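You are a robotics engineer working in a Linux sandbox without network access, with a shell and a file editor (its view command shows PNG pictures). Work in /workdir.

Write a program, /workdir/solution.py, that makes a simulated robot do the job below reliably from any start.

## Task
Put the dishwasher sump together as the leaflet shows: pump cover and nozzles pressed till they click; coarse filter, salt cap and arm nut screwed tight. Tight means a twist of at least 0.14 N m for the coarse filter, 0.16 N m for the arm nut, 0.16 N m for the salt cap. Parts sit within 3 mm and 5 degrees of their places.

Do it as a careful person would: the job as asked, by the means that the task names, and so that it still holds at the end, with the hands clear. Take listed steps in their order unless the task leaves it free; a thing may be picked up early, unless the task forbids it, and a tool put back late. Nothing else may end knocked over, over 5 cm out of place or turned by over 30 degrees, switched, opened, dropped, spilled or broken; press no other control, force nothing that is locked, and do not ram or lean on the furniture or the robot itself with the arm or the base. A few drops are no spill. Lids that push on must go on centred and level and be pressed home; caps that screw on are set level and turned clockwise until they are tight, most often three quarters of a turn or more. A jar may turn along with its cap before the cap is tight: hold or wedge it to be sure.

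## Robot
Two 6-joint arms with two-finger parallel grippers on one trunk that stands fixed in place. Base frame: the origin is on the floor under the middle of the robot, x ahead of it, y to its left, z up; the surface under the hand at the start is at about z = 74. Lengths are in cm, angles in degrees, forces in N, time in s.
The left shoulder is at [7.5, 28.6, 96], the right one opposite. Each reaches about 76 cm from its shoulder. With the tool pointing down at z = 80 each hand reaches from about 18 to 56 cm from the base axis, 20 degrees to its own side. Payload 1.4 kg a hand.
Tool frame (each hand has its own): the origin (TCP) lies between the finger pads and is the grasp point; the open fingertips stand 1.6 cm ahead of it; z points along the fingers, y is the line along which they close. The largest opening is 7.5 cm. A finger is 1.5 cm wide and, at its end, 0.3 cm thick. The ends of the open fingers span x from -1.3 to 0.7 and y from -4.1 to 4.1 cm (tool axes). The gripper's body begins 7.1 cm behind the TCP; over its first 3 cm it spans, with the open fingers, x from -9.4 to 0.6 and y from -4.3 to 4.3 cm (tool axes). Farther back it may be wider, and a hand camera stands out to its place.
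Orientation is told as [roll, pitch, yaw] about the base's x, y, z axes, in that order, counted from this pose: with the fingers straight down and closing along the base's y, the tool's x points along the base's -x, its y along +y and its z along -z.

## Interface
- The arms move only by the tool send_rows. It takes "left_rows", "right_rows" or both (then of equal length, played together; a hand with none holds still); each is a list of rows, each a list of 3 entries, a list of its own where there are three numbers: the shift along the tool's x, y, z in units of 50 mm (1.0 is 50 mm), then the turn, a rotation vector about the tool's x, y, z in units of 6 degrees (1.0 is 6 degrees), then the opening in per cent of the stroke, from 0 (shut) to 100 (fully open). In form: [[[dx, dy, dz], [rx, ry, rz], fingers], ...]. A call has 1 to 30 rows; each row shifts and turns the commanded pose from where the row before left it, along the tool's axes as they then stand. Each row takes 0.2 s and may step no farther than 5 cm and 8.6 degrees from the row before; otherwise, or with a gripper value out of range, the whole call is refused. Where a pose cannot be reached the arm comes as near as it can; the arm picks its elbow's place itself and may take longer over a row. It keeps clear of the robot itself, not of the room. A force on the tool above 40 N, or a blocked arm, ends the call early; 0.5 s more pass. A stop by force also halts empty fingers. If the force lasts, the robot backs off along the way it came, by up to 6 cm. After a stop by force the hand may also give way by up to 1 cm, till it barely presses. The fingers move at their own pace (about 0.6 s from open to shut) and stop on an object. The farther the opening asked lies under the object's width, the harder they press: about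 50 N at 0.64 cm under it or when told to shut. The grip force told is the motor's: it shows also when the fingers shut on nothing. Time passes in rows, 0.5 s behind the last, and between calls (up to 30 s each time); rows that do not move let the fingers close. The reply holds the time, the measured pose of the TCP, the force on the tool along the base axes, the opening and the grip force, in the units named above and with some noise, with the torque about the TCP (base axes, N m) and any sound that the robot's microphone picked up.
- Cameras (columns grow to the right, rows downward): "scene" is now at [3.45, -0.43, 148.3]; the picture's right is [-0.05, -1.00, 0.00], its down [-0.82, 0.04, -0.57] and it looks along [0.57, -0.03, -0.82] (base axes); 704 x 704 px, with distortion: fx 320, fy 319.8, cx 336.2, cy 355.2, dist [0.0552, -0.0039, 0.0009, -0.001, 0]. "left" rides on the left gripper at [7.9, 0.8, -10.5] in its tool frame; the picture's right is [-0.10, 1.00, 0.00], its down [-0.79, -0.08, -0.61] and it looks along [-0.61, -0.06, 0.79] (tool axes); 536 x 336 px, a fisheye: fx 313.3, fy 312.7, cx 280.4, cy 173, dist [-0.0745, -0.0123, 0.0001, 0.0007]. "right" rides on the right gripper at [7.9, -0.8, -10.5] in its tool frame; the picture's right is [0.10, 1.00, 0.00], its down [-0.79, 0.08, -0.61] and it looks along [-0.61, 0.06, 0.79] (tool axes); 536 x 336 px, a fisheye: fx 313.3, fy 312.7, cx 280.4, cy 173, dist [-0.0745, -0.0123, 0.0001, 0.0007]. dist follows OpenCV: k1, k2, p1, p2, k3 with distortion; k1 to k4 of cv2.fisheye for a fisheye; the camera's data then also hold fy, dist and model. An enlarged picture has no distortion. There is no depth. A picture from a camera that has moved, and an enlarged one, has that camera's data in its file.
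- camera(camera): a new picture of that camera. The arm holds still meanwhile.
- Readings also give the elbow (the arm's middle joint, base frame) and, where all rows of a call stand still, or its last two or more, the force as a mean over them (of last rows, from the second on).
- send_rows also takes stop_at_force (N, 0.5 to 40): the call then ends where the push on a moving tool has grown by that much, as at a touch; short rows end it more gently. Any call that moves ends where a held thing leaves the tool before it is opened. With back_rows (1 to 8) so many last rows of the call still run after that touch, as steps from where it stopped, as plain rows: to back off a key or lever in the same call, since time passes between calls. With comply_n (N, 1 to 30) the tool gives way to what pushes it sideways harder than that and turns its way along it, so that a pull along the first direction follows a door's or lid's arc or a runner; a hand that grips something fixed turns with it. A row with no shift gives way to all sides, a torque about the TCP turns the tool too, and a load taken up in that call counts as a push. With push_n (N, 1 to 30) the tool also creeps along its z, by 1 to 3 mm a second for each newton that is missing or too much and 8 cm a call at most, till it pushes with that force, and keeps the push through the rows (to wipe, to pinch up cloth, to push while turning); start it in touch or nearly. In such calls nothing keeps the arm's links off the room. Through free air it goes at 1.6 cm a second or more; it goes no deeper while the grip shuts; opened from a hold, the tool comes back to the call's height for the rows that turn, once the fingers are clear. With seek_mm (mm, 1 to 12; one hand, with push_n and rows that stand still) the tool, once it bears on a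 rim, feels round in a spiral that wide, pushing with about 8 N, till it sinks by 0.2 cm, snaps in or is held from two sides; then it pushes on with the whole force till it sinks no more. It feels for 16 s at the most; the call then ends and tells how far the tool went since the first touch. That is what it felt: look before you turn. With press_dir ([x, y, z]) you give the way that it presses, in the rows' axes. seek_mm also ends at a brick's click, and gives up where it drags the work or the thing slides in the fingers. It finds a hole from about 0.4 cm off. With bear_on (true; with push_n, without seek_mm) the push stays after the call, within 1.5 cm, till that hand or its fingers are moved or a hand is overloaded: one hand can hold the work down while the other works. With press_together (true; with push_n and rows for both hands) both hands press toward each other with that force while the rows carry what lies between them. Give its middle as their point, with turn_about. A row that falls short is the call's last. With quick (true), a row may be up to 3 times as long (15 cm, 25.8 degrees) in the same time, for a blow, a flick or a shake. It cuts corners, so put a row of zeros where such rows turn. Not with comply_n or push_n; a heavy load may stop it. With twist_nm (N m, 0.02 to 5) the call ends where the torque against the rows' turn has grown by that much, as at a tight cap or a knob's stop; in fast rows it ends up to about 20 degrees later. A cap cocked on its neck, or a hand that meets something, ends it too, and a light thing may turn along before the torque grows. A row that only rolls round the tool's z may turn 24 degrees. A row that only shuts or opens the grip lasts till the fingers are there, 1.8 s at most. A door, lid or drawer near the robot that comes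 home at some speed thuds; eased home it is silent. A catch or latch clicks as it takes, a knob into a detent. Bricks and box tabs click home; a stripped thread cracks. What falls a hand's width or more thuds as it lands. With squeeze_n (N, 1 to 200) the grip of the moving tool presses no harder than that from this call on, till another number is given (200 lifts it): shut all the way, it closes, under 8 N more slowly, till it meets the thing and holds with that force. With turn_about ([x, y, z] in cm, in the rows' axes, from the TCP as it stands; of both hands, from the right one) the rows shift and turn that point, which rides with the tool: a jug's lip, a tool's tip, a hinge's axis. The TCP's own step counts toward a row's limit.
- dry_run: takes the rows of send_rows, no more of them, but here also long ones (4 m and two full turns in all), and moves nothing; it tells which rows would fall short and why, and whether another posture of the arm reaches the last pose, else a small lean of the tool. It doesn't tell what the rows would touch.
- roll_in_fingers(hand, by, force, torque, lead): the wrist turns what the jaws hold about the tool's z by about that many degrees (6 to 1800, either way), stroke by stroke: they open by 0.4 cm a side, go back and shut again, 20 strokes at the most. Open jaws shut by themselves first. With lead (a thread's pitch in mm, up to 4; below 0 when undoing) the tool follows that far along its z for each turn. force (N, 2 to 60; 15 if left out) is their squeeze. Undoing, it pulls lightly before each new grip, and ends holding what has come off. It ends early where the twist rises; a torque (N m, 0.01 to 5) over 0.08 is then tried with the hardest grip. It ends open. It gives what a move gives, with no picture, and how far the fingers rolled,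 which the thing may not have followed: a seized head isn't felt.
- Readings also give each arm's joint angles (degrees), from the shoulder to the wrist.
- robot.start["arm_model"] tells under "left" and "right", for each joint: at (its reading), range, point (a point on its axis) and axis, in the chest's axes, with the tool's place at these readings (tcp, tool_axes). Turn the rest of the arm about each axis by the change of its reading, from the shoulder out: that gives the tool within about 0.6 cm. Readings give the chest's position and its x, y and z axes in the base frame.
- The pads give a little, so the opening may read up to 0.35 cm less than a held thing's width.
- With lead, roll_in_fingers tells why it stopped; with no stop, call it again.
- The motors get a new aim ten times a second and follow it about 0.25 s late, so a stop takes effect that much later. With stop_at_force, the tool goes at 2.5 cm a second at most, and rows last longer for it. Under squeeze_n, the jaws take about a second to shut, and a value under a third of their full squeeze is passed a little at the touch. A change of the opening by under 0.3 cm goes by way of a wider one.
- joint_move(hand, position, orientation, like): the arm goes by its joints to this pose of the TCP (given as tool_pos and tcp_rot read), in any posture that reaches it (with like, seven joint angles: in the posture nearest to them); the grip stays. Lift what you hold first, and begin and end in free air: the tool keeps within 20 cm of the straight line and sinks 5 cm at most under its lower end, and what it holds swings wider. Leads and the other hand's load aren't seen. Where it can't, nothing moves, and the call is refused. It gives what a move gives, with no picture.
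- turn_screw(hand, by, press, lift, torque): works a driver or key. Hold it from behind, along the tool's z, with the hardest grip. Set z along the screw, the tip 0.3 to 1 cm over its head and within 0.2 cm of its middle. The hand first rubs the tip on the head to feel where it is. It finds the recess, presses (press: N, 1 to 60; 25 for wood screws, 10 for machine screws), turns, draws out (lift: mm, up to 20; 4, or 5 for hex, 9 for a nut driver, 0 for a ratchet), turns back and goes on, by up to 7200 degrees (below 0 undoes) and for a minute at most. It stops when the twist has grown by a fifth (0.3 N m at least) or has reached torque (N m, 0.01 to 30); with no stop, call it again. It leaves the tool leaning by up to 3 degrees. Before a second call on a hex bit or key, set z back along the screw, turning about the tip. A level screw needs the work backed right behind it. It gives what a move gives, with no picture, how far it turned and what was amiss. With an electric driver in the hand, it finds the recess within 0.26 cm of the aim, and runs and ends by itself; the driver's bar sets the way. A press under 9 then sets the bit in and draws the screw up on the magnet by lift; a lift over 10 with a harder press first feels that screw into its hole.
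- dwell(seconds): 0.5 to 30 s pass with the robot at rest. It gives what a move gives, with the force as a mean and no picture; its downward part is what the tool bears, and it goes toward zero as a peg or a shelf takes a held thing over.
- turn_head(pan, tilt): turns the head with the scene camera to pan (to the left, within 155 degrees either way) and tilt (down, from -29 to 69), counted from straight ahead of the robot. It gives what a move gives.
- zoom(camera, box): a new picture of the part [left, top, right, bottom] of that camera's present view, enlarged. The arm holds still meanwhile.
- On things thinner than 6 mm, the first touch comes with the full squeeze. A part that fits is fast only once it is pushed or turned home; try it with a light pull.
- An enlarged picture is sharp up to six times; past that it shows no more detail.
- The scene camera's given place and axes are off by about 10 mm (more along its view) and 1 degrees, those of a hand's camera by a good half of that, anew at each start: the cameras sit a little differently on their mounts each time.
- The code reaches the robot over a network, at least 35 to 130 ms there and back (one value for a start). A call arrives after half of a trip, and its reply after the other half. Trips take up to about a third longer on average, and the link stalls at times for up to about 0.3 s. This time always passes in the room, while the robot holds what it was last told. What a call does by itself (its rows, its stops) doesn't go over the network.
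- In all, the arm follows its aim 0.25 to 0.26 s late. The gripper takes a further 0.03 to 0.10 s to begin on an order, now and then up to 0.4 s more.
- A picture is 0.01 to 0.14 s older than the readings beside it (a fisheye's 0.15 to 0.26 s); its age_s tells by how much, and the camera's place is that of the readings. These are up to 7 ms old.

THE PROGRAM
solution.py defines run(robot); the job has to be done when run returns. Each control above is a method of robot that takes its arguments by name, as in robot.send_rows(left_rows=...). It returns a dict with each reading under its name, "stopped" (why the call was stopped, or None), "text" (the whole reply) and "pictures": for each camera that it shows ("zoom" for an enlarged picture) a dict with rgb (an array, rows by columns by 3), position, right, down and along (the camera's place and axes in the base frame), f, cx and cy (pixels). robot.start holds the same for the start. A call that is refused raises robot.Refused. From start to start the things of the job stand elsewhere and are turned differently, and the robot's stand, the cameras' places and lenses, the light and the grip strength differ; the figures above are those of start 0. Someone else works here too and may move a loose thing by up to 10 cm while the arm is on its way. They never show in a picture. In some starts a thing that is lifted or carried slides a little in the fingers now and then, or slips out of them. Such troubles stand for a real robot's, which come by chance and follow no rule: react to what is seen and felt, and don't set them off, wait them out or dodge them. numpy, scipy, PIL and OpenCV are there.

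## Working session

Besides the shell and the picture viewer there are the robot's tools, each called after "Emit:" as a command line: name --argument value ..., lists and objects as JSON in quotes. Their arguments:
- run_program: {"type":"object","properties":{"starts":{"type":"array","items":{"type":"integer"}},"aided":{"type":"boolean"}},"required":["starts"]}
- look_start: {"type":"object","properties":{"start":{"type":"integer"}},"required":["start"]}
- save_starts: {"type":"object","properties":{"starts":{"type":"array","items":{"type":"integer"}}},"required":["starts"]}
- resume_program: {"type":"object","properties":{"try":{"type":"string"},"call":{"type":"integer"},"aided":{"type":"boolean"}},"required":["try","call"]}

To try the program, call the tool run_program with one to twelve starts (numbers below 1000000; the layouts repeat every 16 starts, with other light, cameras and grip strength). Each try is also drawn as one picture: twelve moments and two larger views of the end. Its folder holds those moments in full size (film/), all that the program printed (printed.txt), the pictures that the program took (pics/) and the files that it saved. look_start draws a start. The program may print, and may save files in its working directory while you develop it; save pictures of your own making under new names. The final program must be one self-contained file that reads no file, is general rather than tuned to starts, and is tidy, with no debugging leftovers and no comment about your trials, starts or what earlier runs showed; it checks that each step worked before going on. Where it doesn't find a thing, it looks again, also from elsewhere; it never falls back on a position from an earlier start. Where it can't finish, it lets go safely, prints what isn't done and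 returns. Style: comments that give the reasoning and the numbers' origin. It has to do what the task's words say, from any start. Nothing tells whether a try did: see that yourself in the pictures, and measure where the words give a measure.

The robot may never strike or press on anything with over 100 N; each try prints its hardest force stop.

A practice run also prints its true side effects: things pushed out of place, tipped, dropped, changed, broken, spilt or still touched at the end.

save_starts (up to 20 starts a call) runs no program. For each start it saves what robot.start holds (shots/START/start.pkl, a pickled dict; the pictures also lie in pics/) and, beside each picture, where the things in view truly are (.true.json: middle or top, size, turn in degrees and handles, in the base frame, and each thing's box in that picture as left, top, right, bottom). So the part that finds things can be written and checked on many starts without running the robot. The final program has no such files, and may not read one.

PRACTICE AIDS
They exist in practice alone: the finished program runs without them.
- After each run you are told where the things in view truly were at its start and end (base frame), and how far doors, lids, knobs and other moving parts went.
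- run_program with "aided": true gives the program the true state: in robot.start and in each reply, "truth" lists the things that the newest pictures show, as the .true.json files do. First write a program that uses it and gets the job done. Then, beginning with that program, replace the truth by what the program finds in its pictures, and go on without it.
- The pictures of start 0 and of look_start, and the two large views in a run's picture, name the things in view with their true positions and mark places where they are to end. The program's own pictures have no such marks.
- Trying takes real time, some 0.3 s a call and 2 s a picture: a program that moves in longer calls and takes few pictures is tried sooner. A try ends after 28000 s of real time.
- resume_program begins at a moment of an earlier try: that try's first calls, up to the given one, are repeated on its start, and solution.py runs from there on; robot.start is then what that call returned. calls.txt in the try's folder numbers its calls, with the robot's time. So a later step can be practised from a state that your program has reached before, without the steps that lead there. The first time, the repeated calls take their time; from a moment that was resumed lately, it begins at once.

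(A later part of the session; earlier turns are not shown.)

```bash
cd /workdir && cat src/80_plan.py src/85_bench.py src/90_job.py solution.py dev/lib.py dev/n.py
```

```text
# ----------------------------------------------------------------------------------------------
# Choosing grasps and ways that keep the hand clear and the arm away from its limits.
# ----------------------------------------------------------------------------------------------
PINCH = np.array([0, 0, 1.0])    # the parts are low, so they are held near the fingertips
TIPS = np.array([(0.65, 0, 1.58), (-0.63, 0, 1.79)])
PLAY = 0.5                       # between each open pad and the part
FULL_STRETCH = 50.7              # of 51.6 cm: the readings go astray as the elbow straightens
SEATING_PITCH = 37 * DEG         # leaning more, the camera sees the seats too much from the side
YAW_STEP = 10 * DEG


def hand_balls(opening):
    """The hand as balls (x, y, z, radius) in the tool's frame, as measured on side views."""
    balls = []
    for side, z in itertools.product((-1, 1), (1.65, 0.9, 0, -1.1, -2.4, -3.8, -5.2, -6.6)):
        x0, x1, _, thick = (np.interp(-z, -FINGER[:, 0], column) for column in FINGER[:, 1:].T)
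        balls += [(x, side * (opening / 2 + thick / 2), z - min(thick / 2, 0.15), thick / 2)
                  for x in np.linspace(x0 + thick / 2, x1 - thick / 2, int((x1 - x0) / (0.9 + thick)) + 2)]
    balls += [(x, y, -8.1, 1.5) for x in (-8.8, -6.1, -3.3, -0.6) for y in (-3.8, -1.3, 1.3, 3.8)]    # rail
    balls += [(-4.4, 0, -12, 3.6), (-4.4, 0, -18, 5.5), (-4.4, 0, -24, 6)]                             # wrist
    balls += [(x, 0, -12, 1.2) for x in (1, 3.5, 6, 8.5)]                                              # stalk
    balls += [(x, y, z, 0) for x, z in ((10.15, -12.2), (8.46, -10.3)) for y in (-2, 0, 2)]            # camera
    balls = np.array(balls)
    balls[:, 3] += 0.03 * norm(balls[:, [0, 2]] - PINCH[[0, 2]], axis=1)    # for 1.7 degrees of doubt
    return balls


def gaps(balls, poses, obstacles):
    """For each pose and ball: the gap to the table or the nearest obstacle."""
    poses = np.asarray(poses)
    centres = balls[:, :3] @ poses[:, :3, :3].transpose(0, 2, 1) + poses[:, None, :3, 3]
    nearest = centres[..., 2] - TABLE
    for shape, pose in obstacles:
        hull = apply(pose, shape.hull)
        margin = balls[:, 3:] + 3
        close = ((centres > hull.min(0) - margin) & (centres < hull.max(0) + margin)).all(-1)
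        if close.any():
            nearest[close] = np.minimum(nearest[close], shape.distance(apply(inv(pose), centres[close])))
    return nearest - balls[:, 3]


def strain(arm, poses, opening, obstacles):
    """How awkward each tool pose is: about 1 for each mild drawback, infinite where it won't do."""
    poses = np.asarray(poses)
    stretch, pitch, yaw, roll = arm.posture(poses)
    fine = ((stretch < FULL_STRETCH) & (stretch > 14) & (np.abs(pitch) < 81 * DEG)
            & (np.abs(yaw) < 75 * DEG) & (np.abs(roll) < 106 * DEG))
    cost = np.where(fine, (np.maximum(stretch - 45, 0) / 2.5) ** 2 + (roll / (50 * DEG)) ** 2, np.inf)
    if fine.any():
        gap = gaps(hand_balls(min(opening, OPEN)), poses[fine], obstacles)
        cost[fine] += np.where(gap.min(1) > 0.02, 0.6 * np.exp(-np.abs(gap) / 0.4).sum(1), np.inf)
    return cost


def grasp(grip, pitch, yaw):
    """The tool's pose in the frame of the upright thing."""
    axes = leaning(yaw, pitch)
    return frame(axes, UP * (grip.lowest - ((TIPS - PINCH) @ axes[2]).min()) - axes @ PINCH)


Plan = collections.namedtuple("Plan", "cost grip grasp seat")


def planned(arm, thing, pose, obstacles, seat=None):
    """The best way to take the thing from pose and, in the same grasp, to set it on seat."""
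    best = Plan(np.inf, None, None, None)
    yaws = np.arange(0, 2 * np.pi - 0.01, YAW_STEP)
    repeat = max(1, round(thing.period / YAW_STEP))
    for grip in thing.grips if seat is None else thing.grips[:1]:
        chosen = np.round(np.array(grip.yaws or yaws) / YAW_STEP).astype(int)
        opening = grip.width + 2 * PLAY
        for pitch in np.arange(0, 66 * DEG if seat is None else SEATING_PITCH, 3 * DEG):
            # At 10 degrees the TCP is right under the wrist, so that pressing down does not tip the hand.
            cost = ((pitch - 10 * DEG) / (16 * DEG)) ** 2
            if cost > best.cost:
                break
            grasps = np.array([upright(0, 0, 0, yaw) for yaw in yaws]) @ grasp(grip, pitch, 0)
            taking = cost + strain(arm, pose @ grasps[chosen], opening, obstacles)
            if taking.min() >= best.cost:
                continue
            setting = np.zeros(len(yaws)) if seat is None else strain(arm, seat @ grasps, opening, obstacles)
            for (index, first), shift in itertools.product(zip(chosen, taking), range(0, len(yaws), repeat)):
                total = first + setting[(index + shift) % len(yaws)]
                if total < best.cost:
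                    best = Plan(total, grip, grasps[index], None if seat is None else seat @ upright(0, 0, 0, yaws[shift]))
    return best


def within_reach(arm, pose):
    """The pose, drawn in toward the shoulder as far as the arm's length makes it necessary."""
    excess = max(0, arm.posture(pose)[0] - FULL_STRETCH)
    return shifted(pose, -1.1 * excess * unit((pose[:3, 3] - arm.base) * (1, 1, 0)))


def way_to(arm, goal, obstacles):
    """Up, across and down: the corners of a way on which hand and load clear everything by 2 cm."""
    start, balls = arm.pose, hand_balls(max(arm.width, arm.opening))
    if arm.load:
        balls = np.vstack([balls, np.pad(apply(arm.hold, arm.load.shape.hull), ((0, 0), (0, 1)))])
    for height in max(start[2, 3], goal[2, 3]) + np.arange(0, 20, 1.0):
        corners = [within_reach(arm, shifted(end, UP * (height - end[2, 3]))) for end in (start, goal)]
        if gaps(balls, corners[:1] + between(*corners, 1.0), obstacles).min() > 2:
            break
    return corners + [within_reach(arm, goal)]


# ----------------------------------------------------------------------------------------------
# What is known about the bench. The sump is bolted down, so it is the measure of all the rest:
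# every camera is located by how it sees the sump.
# ----------------------------------------------------------------------------------------------
# x and y from and to: the mat within the arms' reach, short of the other kit beyond y = 45.
HALVES = {"left": (22, 82, -8, 46), "right": (22, 82, -66, -6)}
WHOLE = (22, 82, -66, 46)
SUNK = {"valve ball": 0.2, "yellow nozzle": 0.7, "green nozzle": 0.7}    # into holes of the peg board


def grid(region, step):
    x, y = np.meshgrid(np.arange(*region[:2], step), np.arange(*region[2:], step))
    return np.c_[x.ravel(), y.ravel(), np.full(x.size, TABLE)]


def around(thing, margin, pose=None):
    """Points that enclose the thing with a margin."""
    hull = apply(thing.pose if pose is None else pose, thing.shape.hull)
    return (hull[:, None] + margin * np.vstack([np.eye(3), -np.eye(3)])).reshape(-1, 3)


class Bench:
    def __init__(self, robot):
        self.robot = robot
        self.things = make_kit()
        self.sump, self.board = self.things["sump"], self.things["peg board"]
        self.arms = {side: Arm(robot, side) for side in HALVES}
        self.lens = robot.start["pictures"]["scene"]
        self.eye = told_pose(self.lens)

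    def models(self, *but):
        return [thing.model for thing in self.things.values() if thing.pose is not None and thing not in but]

    def scene_view(self, points):
        return View(zoomed(self.robot, "scene", self.lens, apply(inv(self.eye), points)), self.eye)

    def find_sump(self):
        for pan, tilt in ((-8, 57), (0, 50), (-16, 62)):    # the first centres the mat
            self.robot.turn_head(pan=pan, tilt=tilt)
            self.lens = self.robot.camera(camera="scene")["pictures"]["scene"]
            self.eye = told_pose(self.lens)
            found = searched(self.scene_view(corners_of(WHOLE)), self.sump, np.eye(4), grid((32, 66, -26, 14), 0.6), [])
            for _, guess in found[:3]:
                view = self.scene_view(around(self.sump, 2, guess))
                prior = doubt(0.3, 0.3, 1.2, 1)
                prior[:3, :3] += 2 * np.outer(view.pose[:3, 2], view.pose[:3, 2])
                fit = fitted([view], [(self.sump.shape, np.eye(4))], guess, prior)
                if fit.quality > 0.75:
                    self.sump.pose = upright(*guess[:2, 3], TABLE, yaw_of(fit.pose))
                    self.eye = self.sump.pose @ inv(fit.pose) @ self.eye
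                    return
        raise Mishap("the sump is not to be seen")

    def spots_for(self, thing, region):
        """Where the thing could lie: on the mat or on the peg board, and not inside another thing."""
        spots = grid(region, 0.5 if np.ptp(thing.shape.hull[:, 0]) > 10 else 0.25)
        for other in self.things.values():
            if other.pose is None or other is thing:
                continue
            local, hull = apply(inv(other.pose), spots * (1, 1, 0) + UP * other.centre[2]), other.shape.hull
            inside = ((local > 0.9 * hull.min(0)) & (local < 0.9 * hull.max(0))).all(1)
            if other is self.board:
                spots[inside, 2] += 1.3 - SUNK.get(thing.name.rstrip(" 12"), 0)
            else:
                spots = spots[~inside]
        return spots

    def survey(self, things):
        """Looks for these things all over the mat; those not seen are left without a pose."""
        views = {side: self.scene_view(corners_of(np.add(half, (0, 0, -6, 6)))) for side, half in HALVES.items()}
        for thing in things:
            thing.pose = None
        # The large things go first, since they carry or hide the small ones.
        for thing in sorted(things, key=lambda thing: -np.prod(np.ptp(thing.shape.hull, axis=0))):
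            found = [entry for side, view in views.items()
                     for entry in searched(view, thing, np.eye(4), self.spots_for(thing, HALVES[side]), self.models())]
            score, pose = max(found, key=lambda entry: entry[0], default=(0, None))
            note("survey", thing.name, score, None if pose is None else (pose[:3, 3], round(yaw_of(pose) / DEG)))
            if score > 0.45:
                thing.pose = upright(*pose[:3, 3], yaw_of(pose))

    def sight(self, arm, thing, views, looseness, least=0.55):
        """Fits a resting thing in hand views and learns from it where the arm is. Gives the fit."""
        tool = arm.pose
        to_thing = lever(thing.pose[:3, 3] - tool[:3, 3])
        prior = to_thing @ (2 * arm.error.spread(arm.read) + doubt(0.05, 0.05, 0.2, 0.2)) @ to_thing.T + looseness
        fit = fitted(views, [(thing.shape, np.eye(4))], thing.pose, prior, self.models(thing))
        note("  sight", thing.name, fit.quality, fit.count, offset(fit.pose, thing.pose) * U)
        dump(views, thing, fit, self.models(thing))
        if fit.quality < least or fit.count < 25:
            return None
        back = inv(to_thing)
        arm.error.learn(arm.read, thing.pose @ inv(fit.pose) @ tool, back @ (4 * fit.spread + looseness) @ back.T)
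        change = arm.pose @ inv(tool)
        for view in views:
            view.pose = change @ view.pose
        if arm.load:
            arm.load.pose = arm.pose @ arm.hold
        return fit._replace(pose=change @ fit.pose)

    def sight_sump(self, arm, *more_views):
        # Up to 45 degrees off the camera's axis: wider pictures get too coarse.
        points = apply(inv(arm.pose @ arm.mount), around(self.sump, 2))
        points = points / np.maximum(points[:, 2:], 1e-3)
        points = np.c_[np.clip(points[:, :2], -0.9, 0.9), np.ones(len(points))]
        view = arm.look(apply(arm.pose @ arm.mount, points))
        return self.sight(arm, self.sump, [view, *more_views], doubt(0, 0, 0, 0))

    def sight_loose(self, arm, thing, margin):
        """Updates where a loose thing lies, as this arm sees it."""
        view = arm.look(around(thing, 0.4 + margin))
        fit = self.sight(arm, thing, [view], doubt(0.3 * margin, 0.1, 0.5, 6))
        if fit:
            axes = turned(yaw_of(fit.pose @ inv(thing.pose))) @ thing.pose[:3, :3]
            thing.pose = frame(axes, apply(fit.pose, thing.shape.middle) - axes @ thing.shape.middle)
        return fit

    def sight_load(self, arm, looseness):
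        """Updates how the load sits in the fingers. Gives the view, or None if it is not there."""
        load, tool = arm.load, arm.pose
        load.pose = tool @ arm.hold
        view = arm.look(around(load, 0.6))
        pinch = frame(tool, apply(tool, PINCH))    # it turns and slides about the pads
        axes = np.kron(np.eye(2), tool[:3, :3])
        prior = axes @ np.diag(looseness * np.array([0.2, 0.05, 0.2, 1.5 * DEG, 5 * DEG, 2 * DEG])) ** 2 @ axes.T
        fit = fitted([view], [(load.shape, inv(pinch) @ load.pose)], pinch, prior, self.models(load))
        note("  load", load.name, fit.quality, fit.count, axes.T @ offset(fit.pose, pinch) * U, arm.width)
        dump([view], load, fit._replace(pose=fit.pose @ inv(pinch) @ load.pose), self.models(load))
        if fit.quality < 0.5:
            return None
        load.pose = fit.pose @ inv(pinch) @ load.pose
        arm.hold = inv(tool) @ load.pose
        return view


# ----------------------------------------------------------------------------------------------
# Handling.
# ----------------------------------------------------------------------------------------------
class Hands(Bench):
    def travel(self, arm, goal):
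        stopped = arm.move(*way_to(arm, goal, self.models(arm.load)))
        if stopped:
            raise Mishap(f"the {arm.side} arm was stopped on its way: {stopped}")

    def park(self, arm):
        """High up and to the side, where the arm hides nothing from the scene camera."""
        place = np.array([27, 44 * np.sign(arm.base[1]), 100])
        if norm(arm.pose[:3, 3] - place) > 6:
            self.travel(arm, frame(leaning(arm.bearing(place), 20 * DEG), place))

    def take_turn(self, arm):
        """Gets the other arm out of the way and, the first time, this one to know its error."""
        for other in self.arms.values():
            if other is not arm:
                self.park(other)
        middle = self.sump.pose[:3, 3]
        bearing = arm.bearing(middle)
        # From 10 cm short of the sump and 18 cm up, the camera sees all of it beside the fingers.
        for turn, pitch in ((0, 10), (25, 22), (-20, 5), (10, 0)):
            if len(arm.error.sightings) >= 2:
                return
            yaw = bearing + turn * DEG * np.sign(arm.base[1])
            self.travel(arm, frame(leaning(yaw, pitch * DEG), middle + turned(yaw) @ (-10, 0, 18)))
            self.sight_sump(arm)
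        if not arm.error.sightings:
            raise Mishap(f"the {arm.side} camera does not see the sump")

    def take_hold(self, arm, thing, grip, held_at, squeeze=200):
        wide = grip.width + 2 * PLAY
        over = lambda height: within_reach(arm, shifted(thing.pose @ held_at, UP * height))
        depth = 2 * thing.shape.middle[2] - grip.lowest
        arm.opening = min(OPEN, wide + 2)
        self.travel(arm, over(depth + 2))
        for margin, height in ((1.5, depth + 0.6), (0.4, min(depth, 0.5))):
            if not self.sight_loose(arm, thing, margin):
                raise Mishap(f"the {thing.name} is not where it was")
            arm.make_up(thing.centre, turn=0.7 if margin > 1 else 0.3)
            arm.opening = min(OPEN, wide + (2 if margin > 1 else 0))
            arm.move(over(height), stride=0.3)
        for _ in range(4):
            arm.make_up(thing.centre)
            arm.move(over(0), stride=0.15, rest=1)
            if norm(offset(arm.pose, over(0))[:3]) < 0.12:
                break
        note("  at grasp", _, offset(arm.pose, over(0)) * U, arm.posture(arm.pose)[0])
        arm.set_fingers(0, squeeze_n=squeeze)
        note("  shut", offset(arm.pose, over(0)) * U, arm.width, arm.reply[arm.side + "_finger_force"])
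        arm.load, arm.hold = thing, inv(arm.pose) @ thing.pose

    def pick(self, arm, thing, plan):
        self.take_hold(arm, thing, plan.grip, plan.grasp)
        arm.move(within_reach(arm, shifted(arm.pose, UP * 2.5)), stride=0.6)
        if not self.sight_load(arm, 1):
            raise Mishap(f"the {thing.name} did not come along")

    def align(self, arm, looseness):
        view = self.sight_load(arm, looseness)
        if not view:
            raise Mishap(f"the {arm.load.name} is no longer in the fingers")
        self.sight_sump(arm, view)
        return view

    def sink(self, arm, seat, height, turn=0.3):
        """One stage of the way down the seat's axis. Gives the height that the load got to."""
        arm.make_up((arm.pose @ arm.hold)[:3, 3], turn=turn)
        drop = (arm.pose @ arm.hold)[2, 3] - seat[2, 3] - height
        arm.move(shifted(seat, UP * height) @ inv(arm.hold), stride=np.clip(drop / 4, 0.08, 0.5))
        note("   sink %.2f" % height, offset(arm.pose @ arm.hold, seat) * U, arm.lag * U)
        return (arm.pose @ arm.hold)[2, 3] - seat[2, 3]

    def feel(self, arm, seat, gate, past):
        """Slides the load round in a widening spiral, bearing lightly on the rim, until it drops in."""
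        for lap in range(5):
            height = (arm.pose @ arm.hold)[2, 3] - seat[2, 3]
            if height < past:
                return True
            steps = np.arange(12) + 1
            ring = (0.08 + 0.12 * (lap + steps / 12)) * np.array([np.cos(steps * 60 * DEG), np.sin(steps * 60 * DEG), 0 * steps])
            arm.move(*[shifted(seat, aside + UP * height) @ inv(arm.hold) for aside in (*ring.T, 0)], push=2.5, rest=1)
            note("   lap", lap, offset(arm.pose @ arm.hold, seat) * U, arm.force)
        return (arm.pose @ arm.hold)[2, 3] - seat[2, 3] < past

    def lower(self, arm, seat, gates, mate=None):
        self.travel(arm, shifted(seat, UP * (gates[0] + 3)) @ inv(arm.hold))
        self.align(arm, 1)
        for gate in gates:
            for above, turn in ((2, 0.8), (1.3, 0.7), (0.8, 0.3)):
                if (arm.pose @ arm.hold)[2, 3] - seat[2, 3] > gate + above + 0.2:
                    self.sink(arm, seat, gate + above, turn)
            view = self.align(arm, 0.3)
            if mate and gate == gates[0]:
                fit = fitted([view, arm.look(around(mate, .5))], [(mate.shape, np.eye(4))], mate.pose, doubt(0.1, 0.05, .3, 2), self.models(mate))
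                note("  mate", fit.quality, fit.count, offset(fit.pose, mate.pose) * U, (inv(self.sump.pose) @ fit.pose)[:3, 3])
                dump([view], mate, fit, self.models(mate))
                if 'nozzle' in mate.name:
                    seat[:2, 3] = (fit.pose @ inv(mate.pose) @ seat)[:2, 3]; mate.pose = fit.pose
            for above in (0.5, 0.25, -0.4):
                self.sink(arm, seat, max(gate + above, 0))
            note("  gate", gate, self.feel(arm, seat, gate, max(gate - 0.25, 0.15)))
        if gates[-1] > 1.2:
            self.sink(arm, seat, 0.1)

    def press(self, arm, seat, forces):
        for force in forces:
            height = (arm.pose @ arm.hold)[2, 3] - seat[2, 3]
            arm.make_up(seat[:3, 3], 0.5, 0, 0.5)
            arm.move(shifted(seat, UP * height) @ inv(arm.hold), push=force, stride=0.3, rest=3)
            note("   press", force, offset(arm.pose @ arm.hold, seat) * U, arm.force)
            if 'click' in arm.reply['text']:
                break

    def ease_off(self, arm):
        arm.lag = np.zeros(6)
        arm.move(arm.pose, stride=0.8)

    def stroke(self, arm, seat):
        """Turns the held part clockwise as far as the hand easily goes."""
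        while True:
            pose = arm.pose
            left = wrapped(yaw_of(pose @ frame(DOWN)) - arm.bearing(seat[:3, 3])) + 48 * DEG
            if left < 4 * DEG:
                return False
            load = pose @ arm.hold
            goal = upright(*seat[:2, 3], load[2, 3], yaw_of(load) - min(left, 16 * DEG))
            stopped = arm.move(goal @ inv(arm.hold), push=4, stride=0.8, twist_nm=0.25, rest=2)
            note("   turn", offset(arm.pose @ arm.hold, shifted(goal, UP * (seat[2, 3] - goal[2, 3]))) * U, arm.force, arm.reply[arm.side + '_ft_torque'], arm.width)
            if stopped:
                return True

    def screw(self, arm, seat):
        thing = arm.load
        for count in range(16):
            tight = self.stroke(arm, seat)
            note("  stroke", count, truth(self.robot.camera(camera=arm.side), thing))
            if tight:
                return
            self.sight_sump(arm)
            thing.pose = upright(*seat[:2, 3], arm.load.pose[2, 3], yaw_of(arm.load.pose))
            self.ease_off(arm)
            arm.set_fingers(arm.width + 2 * PLAY)
            arm.load = None
            yaw, grip = arm.bearing(seat[:3, 3]) + 48 * DEG - yaw_of(thing.pose), thing.grips[0]
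            if thing.period:
                quarters = np.floor((yaw + 7 * DEG) / (np.pi / 2))
                yaw, grip = quarters * np.pi / 2, thing.grips[1 - int(quarters % 2)]
                self.take_hold(arm, thing, grip, grasp(grip, 30 * DEG, yaw))
            else:
                goal = thing.pose @ grasp(grip, 26 * DEG, yaw)
                arm.move(shifted(goal, UP * 0.4))
                self.sight_sump(arm)
                arm.make_up(thing.centre, turn=0.7)
                arm.move(goal, stride=0.15)
                arm.set_fingers(0)
                arm.load, arm.hold = thing, inv(arm.pose) @ thing.pose

    def let_go(self, arm, seat):
        thing = arm.load
        self.ease_off(arm)
        arm.set_fingers(arm.width + 2 * PLAY)
        seat = upright(*seat[:3, 3], yaw_of(arm.pose @ arm.hold))
        thing.pose, arm.load = seat, None
        arm.move(shifted(arm.pose, UP * 4), stride=0.8)
        view = arm.look(around(thing, 0.8))
        self.sight_sump(arm, view)
        fit = fitted([view], [(thing.shape, np.eye(4))], seat, doubt(0.2, 0.4, 2, 3), self.models(thing))
        dump([view], thing, fit, self.models(thing))
        note("SEATED", thing.name, fit.quality, offset(fit.pose, seat) * U, unit(seat[:3, 3] - view.pose[:3, 3]), truth(self.robot.last, thing))
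        thing.pose = fit.pose

    def begin(self):
        for arm in self.arms.values():
            self.park(arm)
            arm.find_mount()
        self.find_sump()
        self.survey([thing for thing in self.things.values() if thing is not self.sump])
import sys; sys.path.insert(0,'/workdir/dev')
from lib import *
def run(robot):
    J=make(Hands,robot); J.begin(); T=J.things; T['flat sieve'].pose=shifted(T['flat sieve'].pose,(-.5,-.2,1.3))
    L=[('valve ball',(*BALL_SEAT,1.6),[.1],[2],None),('pump impeller',(*PUMP,1.2),[1.6],[2],None),('pump cover',(*PUMP,1.6),[.75],range(4,33,4),None),('flat sieve',(*STUD,DECK),[7.9,3.7],[2],None),('fine filter',(*STUD,1.2),[5.2,.67],[2],'flat sieve'),('coarse filter',(*STUD,1.5),[5.7,1.3],[4],'fine filter'),
    ('salt cap',(*NECK,5.3),[1.27],[4],None),('thrust ring',(*SPINDLE,8.87),[4.26,3],[2],None),('nozzle arm',(*SPINDLE,9.67),[3.46,2.2],[2],None),('arm nut',(*SPINDLE,11.85),[1.3],[4],None)]
    L+=[(n,(x,0,.64),[.7],range(4,33,4),'nozzle arm') for n,x in (('yellow nozzle 1',8.4),('green nozzle 1',4.7),('yellow nozzle 2',-8.4),('green nozzle 2',-4.7))]
    L=L[1:6] if T['salt cap'].pose[0,3]>63 else L[6:]
    for n,s,gates,f,mate in L:
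        k=T[n]; a=J.arms['left' if k.pose[1,3]>0 else 'right']; J.take_turn(a); checkpoint(J,n)
        pl=planned(a,k,k.pose,J.models(k),(upright(*T[mate].pose[:3,3],yaw_of(T[mate].pose)) if mate=='nozzle arm' else J.sump.pose)@upright(*s))
        if not pl.grip: note('NOPLAN',n); continue
        note('PLAN',n,pl.cost,np.arccos(-pl.grasp[2,2])/DEG); J.pick(a,k,pl)
        J.lower(a,pl.seat,gates,T.get(mate)); J.press(a,pl.seat,f); J.align(a,.3); note('  final',offset(a.pose@a.hold,pl.seat)*U,truth(J.robot.last,k)); checkpoint(J,n+' down')
        if n in('coarse filter','salt cap','arm nut'): J.screw(a,pl.seat); checkpoint(J,n+' screwed')
        J.let_go(a,pl.seat)
    J.park(a)
import sys,itertools,collections,functools,dataclasses; sys.path.insert(0,'/workdir/dev'); sys.path.insert(0,'/workdir')
from base import *
from mont import mont
from scipy.spatial.transform import Rotation
from scipy.linalg import block_diag
_F=[None]
def note(*a): print(*[round(float(x),3) if isinstance(x,(float,np.floating)) else x for x in a],flush=True,file=_F[0])
U=np.array([1,1,1,57.3,57.3,57.3])
for _f in sorted(glob.glob('/workdir/src/*.py')): exec(compile(open(_f).read(),_f,'exec'))
def told(p): return frame(Rotation.from_matrix(np.array([p['right'],p['down'],p['along']]).T).as_matrix(),p['position'])
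def rgbpic(p): p=dict(p); p['rgb']=cv2.imread(p['file'])[...,::-1].copy(); return p
def draw(v,pts,col=(0,0,255),im=None,s=1):
    if im is None: im=cv2.resize(v.rgb[...,::-1].copy(),None,fx=s,fy=s,interpolation=cv2.INTER_CUBIC)
    for u in v.pixels(pts): cv2.circle(im,tuple(np.clip(((u+.5)*s-.5)*16,-1e6,1e6).astype(int).tolist()),10,col,-1,cv2.LINE_AA,4)
    return im
_n=[0]; _R=[None]
def dump(views,thing,fit,others):
    if _R[0] is None: return
    for v in views:
        _n[0]+=1
        im=draw(v,v.edges([(thing.shape,fit.pose)],others)[0]); cv2.drawContours(im,cv2.findContours(v.blind,cv2.RETR_LIST,cv2.CHAIN_APPROX_SIMPLE)[0],-1,(255,128,0),1)
        cv2.imwrite(f'fit_{_R[0].n:04d}_{_n[0]:03d}_{thing.name.replace(" ","")}.jpg',im)
        with open('fits.pkl','ab') as f: pickle.dump(dict(n=_R[0].n,k=_n[0],name=thing.name,png=cv2.imencode('.png',v.rgb)[1],f=v.f,c=v.centre,pose=v.pose,blind=cv2.imencode('.png',v.blind)[1],fit=tuple(fit),others={t.name:t.pose for t in _R[0].job.things.values() if t.pose is not None and t is not thing}),f)
def fits(run):
    with open(run+'/fits.pkl','rb') as f:
        while True:
            try: yield pickle.load(f)
            except EOFError: return
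def viewof(d):
    v=View(dict(rgb=cv2.imdecode(d['png'],1),f=d['f'],cx=d['c'][0]+.5,cy=d['c'][1]+.5),d['pose']); v.blind=cv2.imdecode(d['blind'],0); return v
def checkpoint(J,tag):
    d=dict(eye=J.eye,lens=J.lens,things={n:t.pose for n,t in J.things.items()},done=[t.name for t in getattr(J,'done',[])],arms={h:{k:(v.name if k=='load' and v else v) for k,v in a.__dict__.items() if k not in('robot','reply')} for h,a in J.arms.items()})
    pickle.dump(d,open(f'ck_{J.robot.n}.pkl','wb')); note('CK',J.robot.n,tag,'t=%.0f cpu=%.0f'%(time.time()-J.t0,time.process_time()))
def make(cls,robot,resume=None):
    R=Logged(robot); _R[0]=R; _F[0]=open('notes.txt','w')
    if resume:
        st=pickle.load(open('/workdir/shots/0/start.pkl','rb')); R.start={**st,**{k:v for k,v in robot.start.items() if k!='pictures'}}
    J=cls(R); R.job=J; J.t0=time.time()
    if resume:
        d=pickle.load(open(glob.glob(f'/workdir/runs/{resume[0]}*/ck_{resume[1]}.pkl')[0],'rb')); R.n=resume[1]; J.eye,J.lens=d['eye'],d['lens']
        for n,p in d['things'].items(): J.things[n].pose=p
        J.done=[J.things[n] for n in d['done']]
        for h,a in J.arms.items():
            a.__dict__.update(d['arms'][h]); a.load=a.load and J.things[a.load]
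    return J
def extra(r): return [l for l in r['text'].split('\n') if not l.startswith(('left_','right_','time_s','chest','head','left joints','right joints','stops so far'))]

def truth(r,thing):
    T=[t for t in r.get("truth",[]) if thing.name.startswith(t["name"])]
    if thing.pose is not None: T=sorted(T,key=lambda t:norm(t['centre']-thing.centre))[:1]
    return [(t["centre"], t["foot_top_z"], t["tilt"], t["yaw"]) for t in T]
"""n.py run from to [exclude-regex]: compact view of notes"""
import sys,re,glob
L=open(glob.glob('/workdir/runs/'+sys.argv[1]+'/notes.txt')[0]).read().split('\n')
on=False
for l in L:
    if not on and re.search(sys.argv[2],l): on=True
    elif on and re.search(sys.argv[3],l): print(l); break
    if on and not (len(sys.argv)>4 and re.search(sys.argv[4],l)):
        if l.strip().startswith('sink'): l=l[:l.index(']')+1]
        print(re.sub(r'\b0\.(?=\d)','.',re.sub(r' +',' ',l)).replace('[ ','[').replace(' ]',']').replace('-0. ','0 ').replace(' 0. ',' 0 ').strip()[:230])
```

```bash
cd /workdir && cat dev/base.py dev/cal.py mont.py; grep -n "CK" runs/015_start*/notes.txt | cut -c1-100
```

```text
import cv2, numpy as np, time, os, sys, pickle, json, glob
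from scipy.spatial.transform import Rotation as Rot
np.set_printoptions(precision=2,suppress=True,linewidth=170)
R0=np.diag([-1.,1,-1])
def rot(rpy): return Rot.from_euler('xyz',rpy,degrees=True).as_matrix()@R0
def expm(v): return cv2.Rodrigues(np.asarray(v,float))[0]
def logm(R): return Rot.from_matrix(R).as_rotvec()
def frame(R=None,p=(0,0,0)):
    T=np.eye(4)
    if R is not None: T[:3,:3]=R[:3,:3]
    T[:3,3]=p; return T
inv=np.linalg.inv
class Logged:
    """logs every call and reply (without rgb)"""
    def __init__(s,robot):
        s.r=robot; s.start=robot.start; s.Refused=robot.Refused; s.f=open('log.pkl','wb'); s.n=0; s.put('start',{},robot.start)
    def put(s,name,k,r):
        r=dict(r); r['pictures']={c:{a:b for a,b in p.items() if a!='rgb'} for c,p in r.get('pictures',{}).items()}
        pickle.dump((s.n,name,k,r),s.f); s.f.flush()
    def __getattr__(s,name):
        def f(**k):
            r=getattr(s.r,name)(**k); s.last=r; s.n+=1; s.put(name,k,r); return r
        return f
def load(run):
    L=[]
    with open(run+'/log.pkl','rb') as f:
        while True:
            try: L.append(pickle.load(f))
            except EOFError: break
    files=sorted(glob.glob(run+'/pics/*.png'),key=lambda x:int(os.path.basename(x).split('_')[0]))
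    n=sum(len(e[3]['pictures']) for e in L[1:])
    files=files[len(files)-n:]; i=0
    for e in L[1:]:
        for p in e[3]['pictures'].values():
            p['file']=files[i]; i+=1
    return L
class Kin:
    def __init__(s,start,h):
        m=start['arm_model'][h]; j=[0,1,3,4,5,6]; c=np.array(start['chest position'])
        s.at=np.radians(m['at'])[j]; s.rng=np.radians(m['range'])[j]; s.pt=np.array(m['point'])[j]+c
        s.ax=np.array(m['axis'])[j]; s.ax/=np.linalg.norm(s.ax,axis=1)[:,None]
        u,_,v=np.linalg.svd(np.array(m['tool_axes']).T); s.T0=frame(u@v,np.array(m['tcp'])+c)
    def fk(s,q,jac=False):
        T=np.eye(4); A=[];P=[]
        for a,p,d in zip(s.ax,s.pt,q-s.at):
            A.append(T[:3,:3]@a); P.append(T[:3,:3]@p+T[:3,3]); R=expm(a*d); T=T@frame(R,p-R@p)
        T=T@s.T0
        if not jac: return T
        A=np.array(A); return T,np.vstack([np.cross(A,T[:3,3]-np.array(P)).T,A.T])
    def ik(s,G,q):
        q=np.array(q)
        for i in range(40):
            T,J=s.fk(q,True); e=np.r_[G[:3,3]-T[:3,3],20*logm(G[:3,:3]@T[:3,:3].T)]; J[3:]*=20
            if np.abs(e).max()<1e-4: break
            d=np.linalg.solve(J.T@J+0.05*np.eye(6),J.T@e); q=np.clip(q+d*min(1,0.4/np.abs(d).max()),*s.rng.T)
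        return q,np.linalg.norm(e)
class Simple:
    def __init__(s,robot):
        s.r=Logged(robot); s.last=robot.start; s.kin={h:Kin(robot.start,h) for h in('left','right')}; s.cmd={h:s.pose(h) for h in s.kin}; s.g={h:100 for h in s.kin}
    def pose(s,h): return frame(rot(s.last[h+'_tcp_rot']),s.last[h+'_tool_pos'])
    def q(s,h): return np.radians(s.last[h+'_joint angles'])[[0,1,3,4,5,6]]
    def path(s,h,Ts,**k):
        for i in range(0,len(Ts),30):
            rows=[]
            for T in Ts[i:i+30]:
                D=inv(s.cmd[h])@T; s.cmd[h]=T; rows.append([list(D[:3,3]/5),list(np.degrees(logm(D[:3,:3]))/6),s.g[h]])
            s.last=s.r.send_rows(**{h+'_rows':rows},**k)
            if s.last['stopped']: print('STOPPED',s.last['stopped']); s.cmd[h]=s.pose(h); break
        return s.last
    def go(s,h,G,step=2.5,**k):
        A=s.cmd[h]; rv=logm(A[:3,:3].T@G[:3,:3]); d=G[:3,3]-A[:3,3]
        n=int(max(np.linalg.norm(d)/step,np.degrees(np.linalg.norm(rv))/7))+1
        return s.path(h,[frame(A[:3,:3]@expm(rv*t),A[:3,3]+d*t) for t in np.arange(1,n+1)/n],**k)
def tool(h,p,tilt,roll):
    b=np.array([6,30 if h=='left' else -30]); az=np.arctan2(p[1]-b[1],p[0]-b[0])
    return frame(expm([0,0,az])@expm([0,-np.radians(tilt),0])@expm([0,0,np.radians(roll)])@R0,p)
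"""cal.py name 'lit lit ...' runglob [maxviews]: calibrates literals of the kit source on saved views"""
from lib import *
import re
def builder(name,lits):
    src=open('/workdir/src/50_kit.py').read()
    src=re.sub(r'(?<![\w.])\d+\.?\d*(?![\w.])',lambda m:'_P["%s"]'%m[0] if m[0] in lits else m[0],re.sub(r'""".*?"""','',src,flags=re.S))
    code=compile(src,'kit','exec')
    def b(P):
        g=dict(globals(),_P=P); exec(code,g); return g['make_kit']()[name].shape
    return b
def bundle(views,build,P,iters=(3,3,2,2,1.5,1.5,1,1,.7,.7),sig=0.2):
    keys=list(P); P0=dict(P)
    for w in iters:
        S=build(P); Ss=[build({**P,k:P[k]+1e-6}) for k in keys]
        H=np.eye(len(keys))/sig**2; b=-np.array([P[k]-P0[k] for k in keys])/sig**2; back=[];res=[];Q=[]
        for v in views:
            eye=v.pose[:3,3]; A,T=S.edges(eye); vis=v.edges([(S,np.eye(4))],v.others)[0]
            keep=np.isin(A@[1,1.2345,1.7321],vis@[1,1.2345,1.7321]) if len(vis) else np.zeros(len(A),bool)
            keep=np.isin((A@[1,1.2345,1.7321]).round(9),(vis@[1,1.2345,1.7321]).round(9))
            if keep.sum()<10: continue
            u,n=v.outline(A[keep],T[keep]); J=normal_motion(v,A[keep],n,np.zeros(3))
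            D=np.array([((s.edges(eye)[0][keep]-A[keep])*J[:,:3]).sum(1)/1e-6 for s in Ss]).T
            ww=w*max(1,v.f/norm(eye)/35)
            pl,st=v.crossings(u,n,int(3*ww)+2); pull=st**2*np.exp(-.5*(pl/ww)**2); pull/=(pull.sum(1)+.15)[:,None]*ww*ww
            W=pull.sum(1); r=(pull*pl).sum(1); v.q=(np.minimum(st/.5,1)*np.exp(-.5*pl**2)).max(1).mean(); Q.append(v.q)
            Hc=J.T@(J*W[:,None])+np.diag([10,10,10,3000,3000,3000]); Hx=J.T@(D*W[:,None]); bc=J.T@r
            H+=D.T@(D*W[:,None])-Hx.T@np.linalg.solve(Hc,Hx); b+=D.T@r-Hx.T@np.linalg.solve(Hc,bc); back.append((v,Hc,Hx,bc)); res.append(np.sqrt((pull*pl**2).sum()/W.sum()))
        d=np.linalg.solve(H,b)
        for k,x in zip(keys,d): P[k]+=x
        for v,Hc,Hx,bc in back: v.pose=inv(nudged(np.eye(4),np.linalg.solve(Hc,bc-Hx@d)))@v.pose
    print('n',len(views),'rms %.2f q %.2f'%(np.mean(res),np.mean(Q)),' '.join(f'{k}->{P[k]:.3f}({s:.3f})' for k,s in zip(keys,np.sqrt(np.diag(inv(H))))))
    print('range ratio %.4f'%np.mean([norm(v.pose[:3,3])/norm(v.pose0[:3,3]) for v in views]))
def gather(name,runs,most,least=.55):
    kit=make_kit(); D=[d for r in sorted(sum((glob.glob('/workdir/runs/'+g) for g in runs.split()),[])) for d in fits(r) if d['name'].startswith(name.rstrip(' 12')) and d['fit'][1]>least]
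    D=[D[i] for i in np.unique(np.linspace(0,len(D)-1,most).astype(int))]; V=[]
    for d in D:
        v=viewof(d); B=inv(d['fit'][0]); v.pose=v.pose0=B@v.pose; v.others=[(kit[n].shape,B@p) for n,p in d['others'].items() if n in kit]; V.append(v)
    return V
if __name__=='__main__':
    name,lits=sys.argv[1],sys.argv[2].split(); P={l.split('=')[0]:float(l.split('=')[-1]) for l in lits}
    V=gather(name,sys.argv[3],int(sys.argv[4]) if len(sys.argv)>4 else 30); b=builder(name,P)
    for rnd in range(2):
        S=b(P)
        if name!='sump':
          for v in V: B=inv(fitted([v],[(S,np.eye(4))],np.eye(4),doubt(.1,.1,1.5,4),v.others).pose); v.pose=B@v.pose; v._maps={}
        bundle(V,b,P)
    S=b(P)
    mont([draw(v,v.edges([(S,np.eye(4))],v.others)[0]) for v in V[::max(1,len(V)//6)][:6]],'tmp/m.png',3)
import cv2,sys,numpy as np
def mont(files,out,cols,scale=1.0,label=True):
    ims=[cv2.imread(f) if isinstance(f,str) else f for f in files]
    ims=[cv2.resize(i,None,fx=scale,fy=scale,interpolation=cv2.INTER_AREA if scale<1 else cv2.INTER_CUBIC) for i in ims]
    h=max(i.shape[0] for i in ims);w=max(i.shape[1] for i in ims)
    rows=(len(ims)+cols-1)//cols
    M=np.zeros((rows*h,cols*w,3),np.uint8)
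    for k,i in enumerate(ims):
        if label and isinstance(files[k],str): cv2.putText(i,files[k].split('/')[-1][:-4],(3,14),0,0.5,(0,255,255),1)
        M[k//cols*h:k//cols*h+i.shape[0],k%cols*w:k%cols*w+i.shape[1]]=i
    cv2.imwrite(out,M)
if __name__=='__main__':
    mont(sys.argv[4:],sys.argv[1],int(sys.argv[2]),float(sys.argv[3]))
runs/015_start1/notes.txt:20:CK 13 pump impeller t=71 cpu=29
runs/015_start1/notes.txt:44:CK 40 pump impeller down t=124 cpu=38
runs/015_start1/notes.txt:50:CK 50 pump cover t=144 cpu=42
runs/015_start1/notes.txt:83:CK 85 pump cover down t=228 cpu=51
runs/015_start1/notes.txt:86:CK 90 flat sieve t=237 cpu=53
runs/015_start1/notes.txt:115:CK 119 flat sieve down t=309 cpu=65
runs/015_start1/notes.txt:118:CK 124 fine filter t=318 cpu=68
runs/015_start1/notes.txt:159:CK 168 fine filter down t=427 cpu=80
runs/015_start1/notes.txt:162:CK 173 coarse filter t=436 cpu=82
runs/015_start11/notes.txt:20:CK 14 salt cap t=74 cpu=29
runs/015_start11/notes.txt:44:CK 39 salt cap down t=125 cpu=38
runs/015_start11/notes.txt:104:CK 127 salt cap screwed t=319 cpu=47
runs/015_start11/notes.txt:107:CK 132 thrust ring t=327 cpu=49
runs/015_start11/notes.txt:138:CK 165 thrust ring down t=395 cpu=60
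runs/015_start11/notes.txt:141:CK 170 nozzle arm t=403 cpu=62
runs/015_start11/notes.txt:171:CK 203 nozzle arm down t=473 cpu=74
runs/015_start11/notes.txt:174:CK 208 arm nut t=482 cpu=77
runs/015_start11/notes.txt:197:CK 232 arm nut down t=534 cpu=85
runs/015_start11/notes.txt:343:CK 457 arm nut screwed t=933 cpu=113
runs/015_start11/notes.txt:346:CK 462 yellow nozzle 1 t=939 cpu=115
runs/015_start11/notes.txt:380:CK 498 yellow nozzle 1 down t=1031 cpu=124
runs/015_start11/notes.txt:384:CK 503 green nozzle 1 t=1039 cpu=126
runs/015_start14/notes.txt:20:CK 14 salt cap t=76 cpu=29
runs/015_start14/notes.txt:43:CK 39 salt cap down t=128 cpu=38
runs/015_start14/notes.txt:104:CK 128 salt cap screwed t=327 cpu=47
runs/015_start14/notes.txt:107:CK 133 thrust ring t=335 cpu=49
runs/015_start14/notes.txt:137:CK 163 thrust ring down t=394 cpu=60
runs/015_start14/notes.txt:140:CK 168 nozzle arm t=403 cpu=62
runs/015_start14/notes.txt:169:CK 200 nozzle arm down t=468 cpu=74
runs/015_start14/notes.txt:172:CK 205 arm nut t=475 cpu=76
runs/015_start14/notes.txt:195:CK 229 arm nut down t=524 cpu=85
runs/015_start14/notes.txt:207:CK 243 arm nut screwed t=555 cpu=86
runs/015_start14/notes.txt:210:CK 248 yellow nozzle 1 t=562 cpu=88
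runs/015_start14/notes.txt:244:CK 282 yellow nozzle 1 down t=668 cpu=97
runs/015_start14/notes.txt:247:CK 287 green nozzle 1 t=675 cpu=99
runs/015_start14/notes.txt:277:CK 320 green nozzle 1 down t=755 cpu=108
runs/015_start14/notes.txt:281:CK 325 yellow nozzle 2 t=763 cpu=110
runs/015_start14/notes.txt:313:CK 357 yellow nozzle 2 down t=831 cpu=119
runs/015_start14/notes.txt:316:CK 362 green nozzle 2 t=838 cpu=121
runs/015_start14/notes.txt:348:CK 395 green nozzle 2 down t=902 cpu=131
runs/015_start4/notes.txt:20:CK 14 pump impeller t=73 cpu=28
runs/015_start4/notes.txt:44:CK 41 pump impeller down t=127 cpu=37
runs/015_start4/notes.txt:50:CK 51 pump cover t=146 cpu=41
runs/015_start4/notes.txt:83:CK 86 pump cover down t=230 cpu=49
runs/015_start4/notes.txt:86:CK 91 flat sieve t=239 cpu=51
runs/015_start4/notes.txt:116:CK 121 flat sieve down t=312 cpu=63
runs/015_start4/notes.txt:119:CK 126 fine filter t=321 cpu=66
runs/015_start4/notes.txt:153:CK 163 fine filter down t=394 cpu=77
runs/015_start4/notes.txt:156:CK 168 coarse filter t=403 cpu=79
runs/015_start4/notes.txt:191:CK 206 coarse filter down t=480 cpu=90
```

```bash
cd /workdir && ls runs/015_start11 | head -30; ls runs/015_start11 | grep -v fit_; ls runs/*.png pics 2>/dev/null | tail
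```

```text
calls.txt
ck_127.pkl
ck_132.pkl
ck_14.pkl
ck_165.pkl
ck_170.pkl
ck_203.pkl
ck_208.pkl
ck_232.pkl
ck_39.pkl
ck_457.pkl
ck_462.pkl
ck_498.pkl
ck_503.pkl
film
film.png
fit_0012_001_sump.jpg
fit_0014_002_sump.jpg
fit_0016_003_saltcap.jpg
fit_0018_004_saltcap.jpg
fit_0023_005_saltcap.jpg
fit_0025_006_saltcap.jpg
fit_0026_007_sump.jpg
fit_0026_008_sump.jpg
fit_0030_009_saltcap.jpg
fit_0031_010_sump.jpg
fit_0031_011_sump.jpg
fit_0038_012_saltcap.jpg
fit_0039_013_sump.jpg
fit_0039_014_sump.jpg
calls.txt
ck_127.pkl
ck_132.pkl
ck_14.pkl
ck_165.pkl
ck_170.pkl
ck_203.pkl
ck_208.pkl
ck_232.pkl
ck_39.pkl
ck_457.pkl
ck_462.pkl
ck_498.pkl
ck_503.pkl
film
film.png
fits.pkl
log.pkl
notes.txt
pics
printed.txt
solution.py
pics:
```

```bash
cd /workdir && python dev/n.py 015_start11 'CK 462' 'XXX' 'turn|sight sump' | cut -c1-190; tail -5 runs/015_start11/printed.txt
```

```text
CK 462 yellow nozzle 1 t=939 cpu=115
PLAN yellow nozzle 1 4.813 27.0
sight yellow nozzle 1 .835 177 [.22 -.53 .04 -.02 .96 -.1]
sight yellow nozzle 1 .791 175 [-.05 -.01 .01 .05 1.08 -.1]
at grasp 3 [.15 .01 .07 -.21 -.63 -.06] 22.737
shut [.12 0 .07 -.21 -.64 -.06] 1.34 58.8
load yellow nozzle 1 .668 138 [-.05 .07 .07 -.03 .33 .29] 1.34
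load yellow nozzle 1 .622 138 [-.02 0 .04 .06 -.63 -.05] 1.34
sink 2.70 [-.19 .06 2.65 .13 -.1 -.13]
sink 2.00 [-.05 .08 1.88 -.04 .03 -.18]
sink 1.50 [.04 .05 1.53 .08 -.14 -.08]
load yellow nozzle 1 .612 138 [0. 0 -.01 -.25 .25 .23] 1.34
mate .839 541 [-.07 -.02 .03 -.48 .21 -.63] [3.56 1.71 9.85]
sink 1.20 [-.07 .04 1.16 .02 .13 .45]
sink .95 [.01 .05 1.02 .08 .05 .45]
sink .30 [-.01 .12 .36 .08 .05 .54]
gate .7 True
press 4 [-.09 .01 -.05 .07 .4 .03] [1.08 1.24 4.]
press 8 [-.04 .01 -.34 .05 .27 -.02] [.85 .65 8.42]
!! ['heard: snap'] []
press 12 [.18 .17 -1.11 .11 .2 -.03] [1.05 1.23 11.96]
press 16 [.56 .14 -1.42 -.27 -.5 -.11] [-.73 .53 18.9]
press 20 [.84 -.03 -1.92 -.96 -.69 -.38] [-2.84 -1.44 24.53]
!! ['stopped in row 11 (right hand): the arm was blocked (hand on something outside); the commanded pose is now the measured one'] []
press 24 [2.06 .24 -.81 -.37 -3.61 -.92] [-.4 -.9 6.]
!! ['stopped in row 23 (right hand): the arm was blocked (hand on something outside); the commanded pose is now the measured one'] []
press 28 [2.43 .09 -.81 -1.47 -2.78 -.77] [1.6 1.5 6.6]
!! ['stopped in row 24 (right hand): the arm was blocked (hand on something outside); the commanded pose is now the measured one'] []
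press 32 [2.61 -.01 -.87 -1.74 -2.97 -.67] [-.1 .2 6.3]
load yellow nozzle 1 .676 81 [.02 0 -.04 .57 .13 -.54] 1.34
final [2.8 -.24 -.78 -2.45 -3.31 -.5] [([53.4, -2.7, 84.8], [83.7, 85.9], 4, -4.0)]
CK 498 yellow nozzle 1 down t=1031 cpu=124
!! ["right hand out of reach, approached as far as the arm can: row 1 (row 1: the arm can't take that pose from this posture; short by .0 cm and 3.0 degrees)"] []
SEATED yellow nozzle 1 .233 [.44 .01 .06 .47 -1.94 .02] [.65 .49 -.59] [([53.0, -2.6, 85.4], [84.4, 86.5], 3, .0)]
CK 503 green nozzle 1 t=1039 cpu=126
PLAN green nozzle 1 4.574 24.0
!! ["right hand out of reach, approached as far as the arm can: row 19 (row 19: the arm would meet the robot's body; short by .9 cm and .0 degrees)"] []
sight green nozzle 1 .786 178 [.2 -.24 .01 -.13 .54 -.09]
!! ["right hand out of reach, approached as far as the arm can: row 4 (row 4: the arm would meet the robot's body; short by .3 cm and .0 degrees)"] []
sight green nozzle 1 .792 178 [-.02 .03 .01 -.16 .38 -.03]
!! ["right hand out of reach, approached as far as the arm can: row 2 (row 2: the arm would meet the robot's body; short by .3 cm and .0 degrees)"] []
at grasp 3 [-.96 -.04 2.87 .28 .33 .36] 16.834
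shut [-.79 -.02 2.9 .3 -.06 -0.] .0 40.4
load green nozzle 1 .102 193 [-.2 .07 -.08 -1.62 -6.68 -.58] .0

    note('PLAN',n,pl.cost,np.arccos(-pl.grasp[2,2])/DEG); J.pick(a,k,pl)
                                                          ~~~~~~^^^^^^^^
  File "/workdir/src/90_job.py", line 61, in pick
    raise Mishap(f"the {thing.name} did not come along")
lib.Mishap: the green nozzle 1 did not come along
```

```bash
cd /workdir && python dev/n.py 015_start14 'CK 205' 'CK 248' 'sight sump' | cut -c1-190; python dev/n.py 015_start11 'CK 127' 'sink' | cut -c1-250
```

```text
CK 205 arm nut t=475 cpu=76
PLAN arm nut 2.819 21.0
sight arm nut .717 194 [.17 -.03 -.21 -.49 .54 .02]
sight arm nut .7 195 [.02 -.04 -.02 -.11 -.3 -.02]
at grasp 0 [.02 -.05 .04 -.14 -.01 .11] 34.41
shut [.07 -.06 .01 -.08 -.22 .15] 2.81 57.1
load arm nut .608 130 [-.45 -.02 .41 -.14 -.53 .08] 2.81
load arm nut .616 130 [-.08 0 .12 -.12 -.34 .13] 2.81
sink 3.30 [-.11 .14 3.11 -.26 .39 .17]
sink 2.60 [-.01 .09 2.58 .07 .21 .25]
sink 2.10 [-.06 -.12 1.79 -.07 .32 .13]
load arm nut .576 132 [.02 0 -.02 .11 .15 .01] 2.81
sink 1.80 [.07 .03 2.05 .03 -.17 .22]
sink 1.55 [.05 .07 1.69 .16 -.23 .25]
sink .90 [.11 .01 1. .12 -.24 .12]
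gate 1.3 True
sink .10 [.19 .12 .83 .32 -.8 .09]
press 4 [.17 .04 .77 .2 -.41 .02] [-1.82 -.36 3.51]
load arm nut .644 130 [.01 0 -.02 -.07 -.05 -.03] 2.81
final [.17 .1 .91 .26 -.68 .03] [([50.4, -11.0, 87.9], [87.2, 88.7], 1, -13.0)]
CK 229 arm nut down t=524 cpu=85
turn [.13 0 .82 .46 -.08 .35] [-2.6 -1.2 2.95] [.03, -.1, .06] 2.81
turn [.06 -.1 .82 .24 -.29 .21] [-2.83 -1.73 2.22] [.06, -.07, .03] 2.81
turn [-.01 -.1 .86 .02 -.12 .44] [-2.94 -2.09 2.56] [.04, -.07, .01] 2.81
turn [.02 -.12 .88 .17 .13 .31] [-3.11 -1.74 2.91] [.05, -.05, .01] 2.81
stroke 0 [([50.3, -10.6, 88.0], [87.2, 88.7], 1, -69.0)]
!! ['heard: thud'] []
!! ['stopped in row 3 (right hand): the torque grew by the amount asked; the commanded pose is now the measured one'] []
turn [-.06 .16 .94 .15 -.19 15.56] [-5.9 -1.6 -1.9] [-.1, -.06, -.21] .92
stroke 1 [([48.0, -10.2, 76.8], [74.9, 78.6], 132, -40.0)]
CK 243 arm nut screwed t=555 cpu=86
SEATED arm nut .65 [-.39 -1.31 -.03 -.21 .17 -0.] [.19 .65 -.74] [([48.0, -10.2, 76.8], [74.9, 78.6], 132, -40.0)]
CK 248 yellow nozzle 1 t=562 cpu=88
CK 127 salt cap screwed t=319 cpu=47
sight sump .744 1038 [-.05 .13 .13 .19 .21 .26]
SEATED salt cap .655 [-.11 -.12 .18 .36 -.18 -0.] [.37 .65 -.66] [([45.0, -17.8, 80.2], [79.3, 81.1], 0, 146.0)]
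CK 132 thrust ring t=327 cpu=49
PLAN thrust ring 4.222 18.0
sight thrust ring .763 180 [.21 -.41 -.15 -.12 .05 -.01]
sight thrust ring .725 181 [-.04 -.01 -.04 .05 .01 0.]
at grasp 3 [.08 .01 .12 .07 -.23 .04] 27.257
!! ['stopped in row 1 (right hand): the force on the tool passed its limit at 40 N (the readings are from after the stop); the commanded pose is now the measured one'] []
shut [.23 .08 .18 0 -.62 .13] 2.37 58.7
load thrust ring .595 135 [-.05 .14 .01 -.45 -.68 1.15] 2.37
load thrust ring .638 136 [.01 0 -.01 -.07 .01 .03] 2.37
sight sump .882 1049 [-.02 .02 .16 -.12 -.18 .07]
   sink 6.26 [-0.12 -0.13  5.89 -0.08  0.48  0.09] [-0.07  0.09 -0.17 -0.02  0.1   0.5 ]
```

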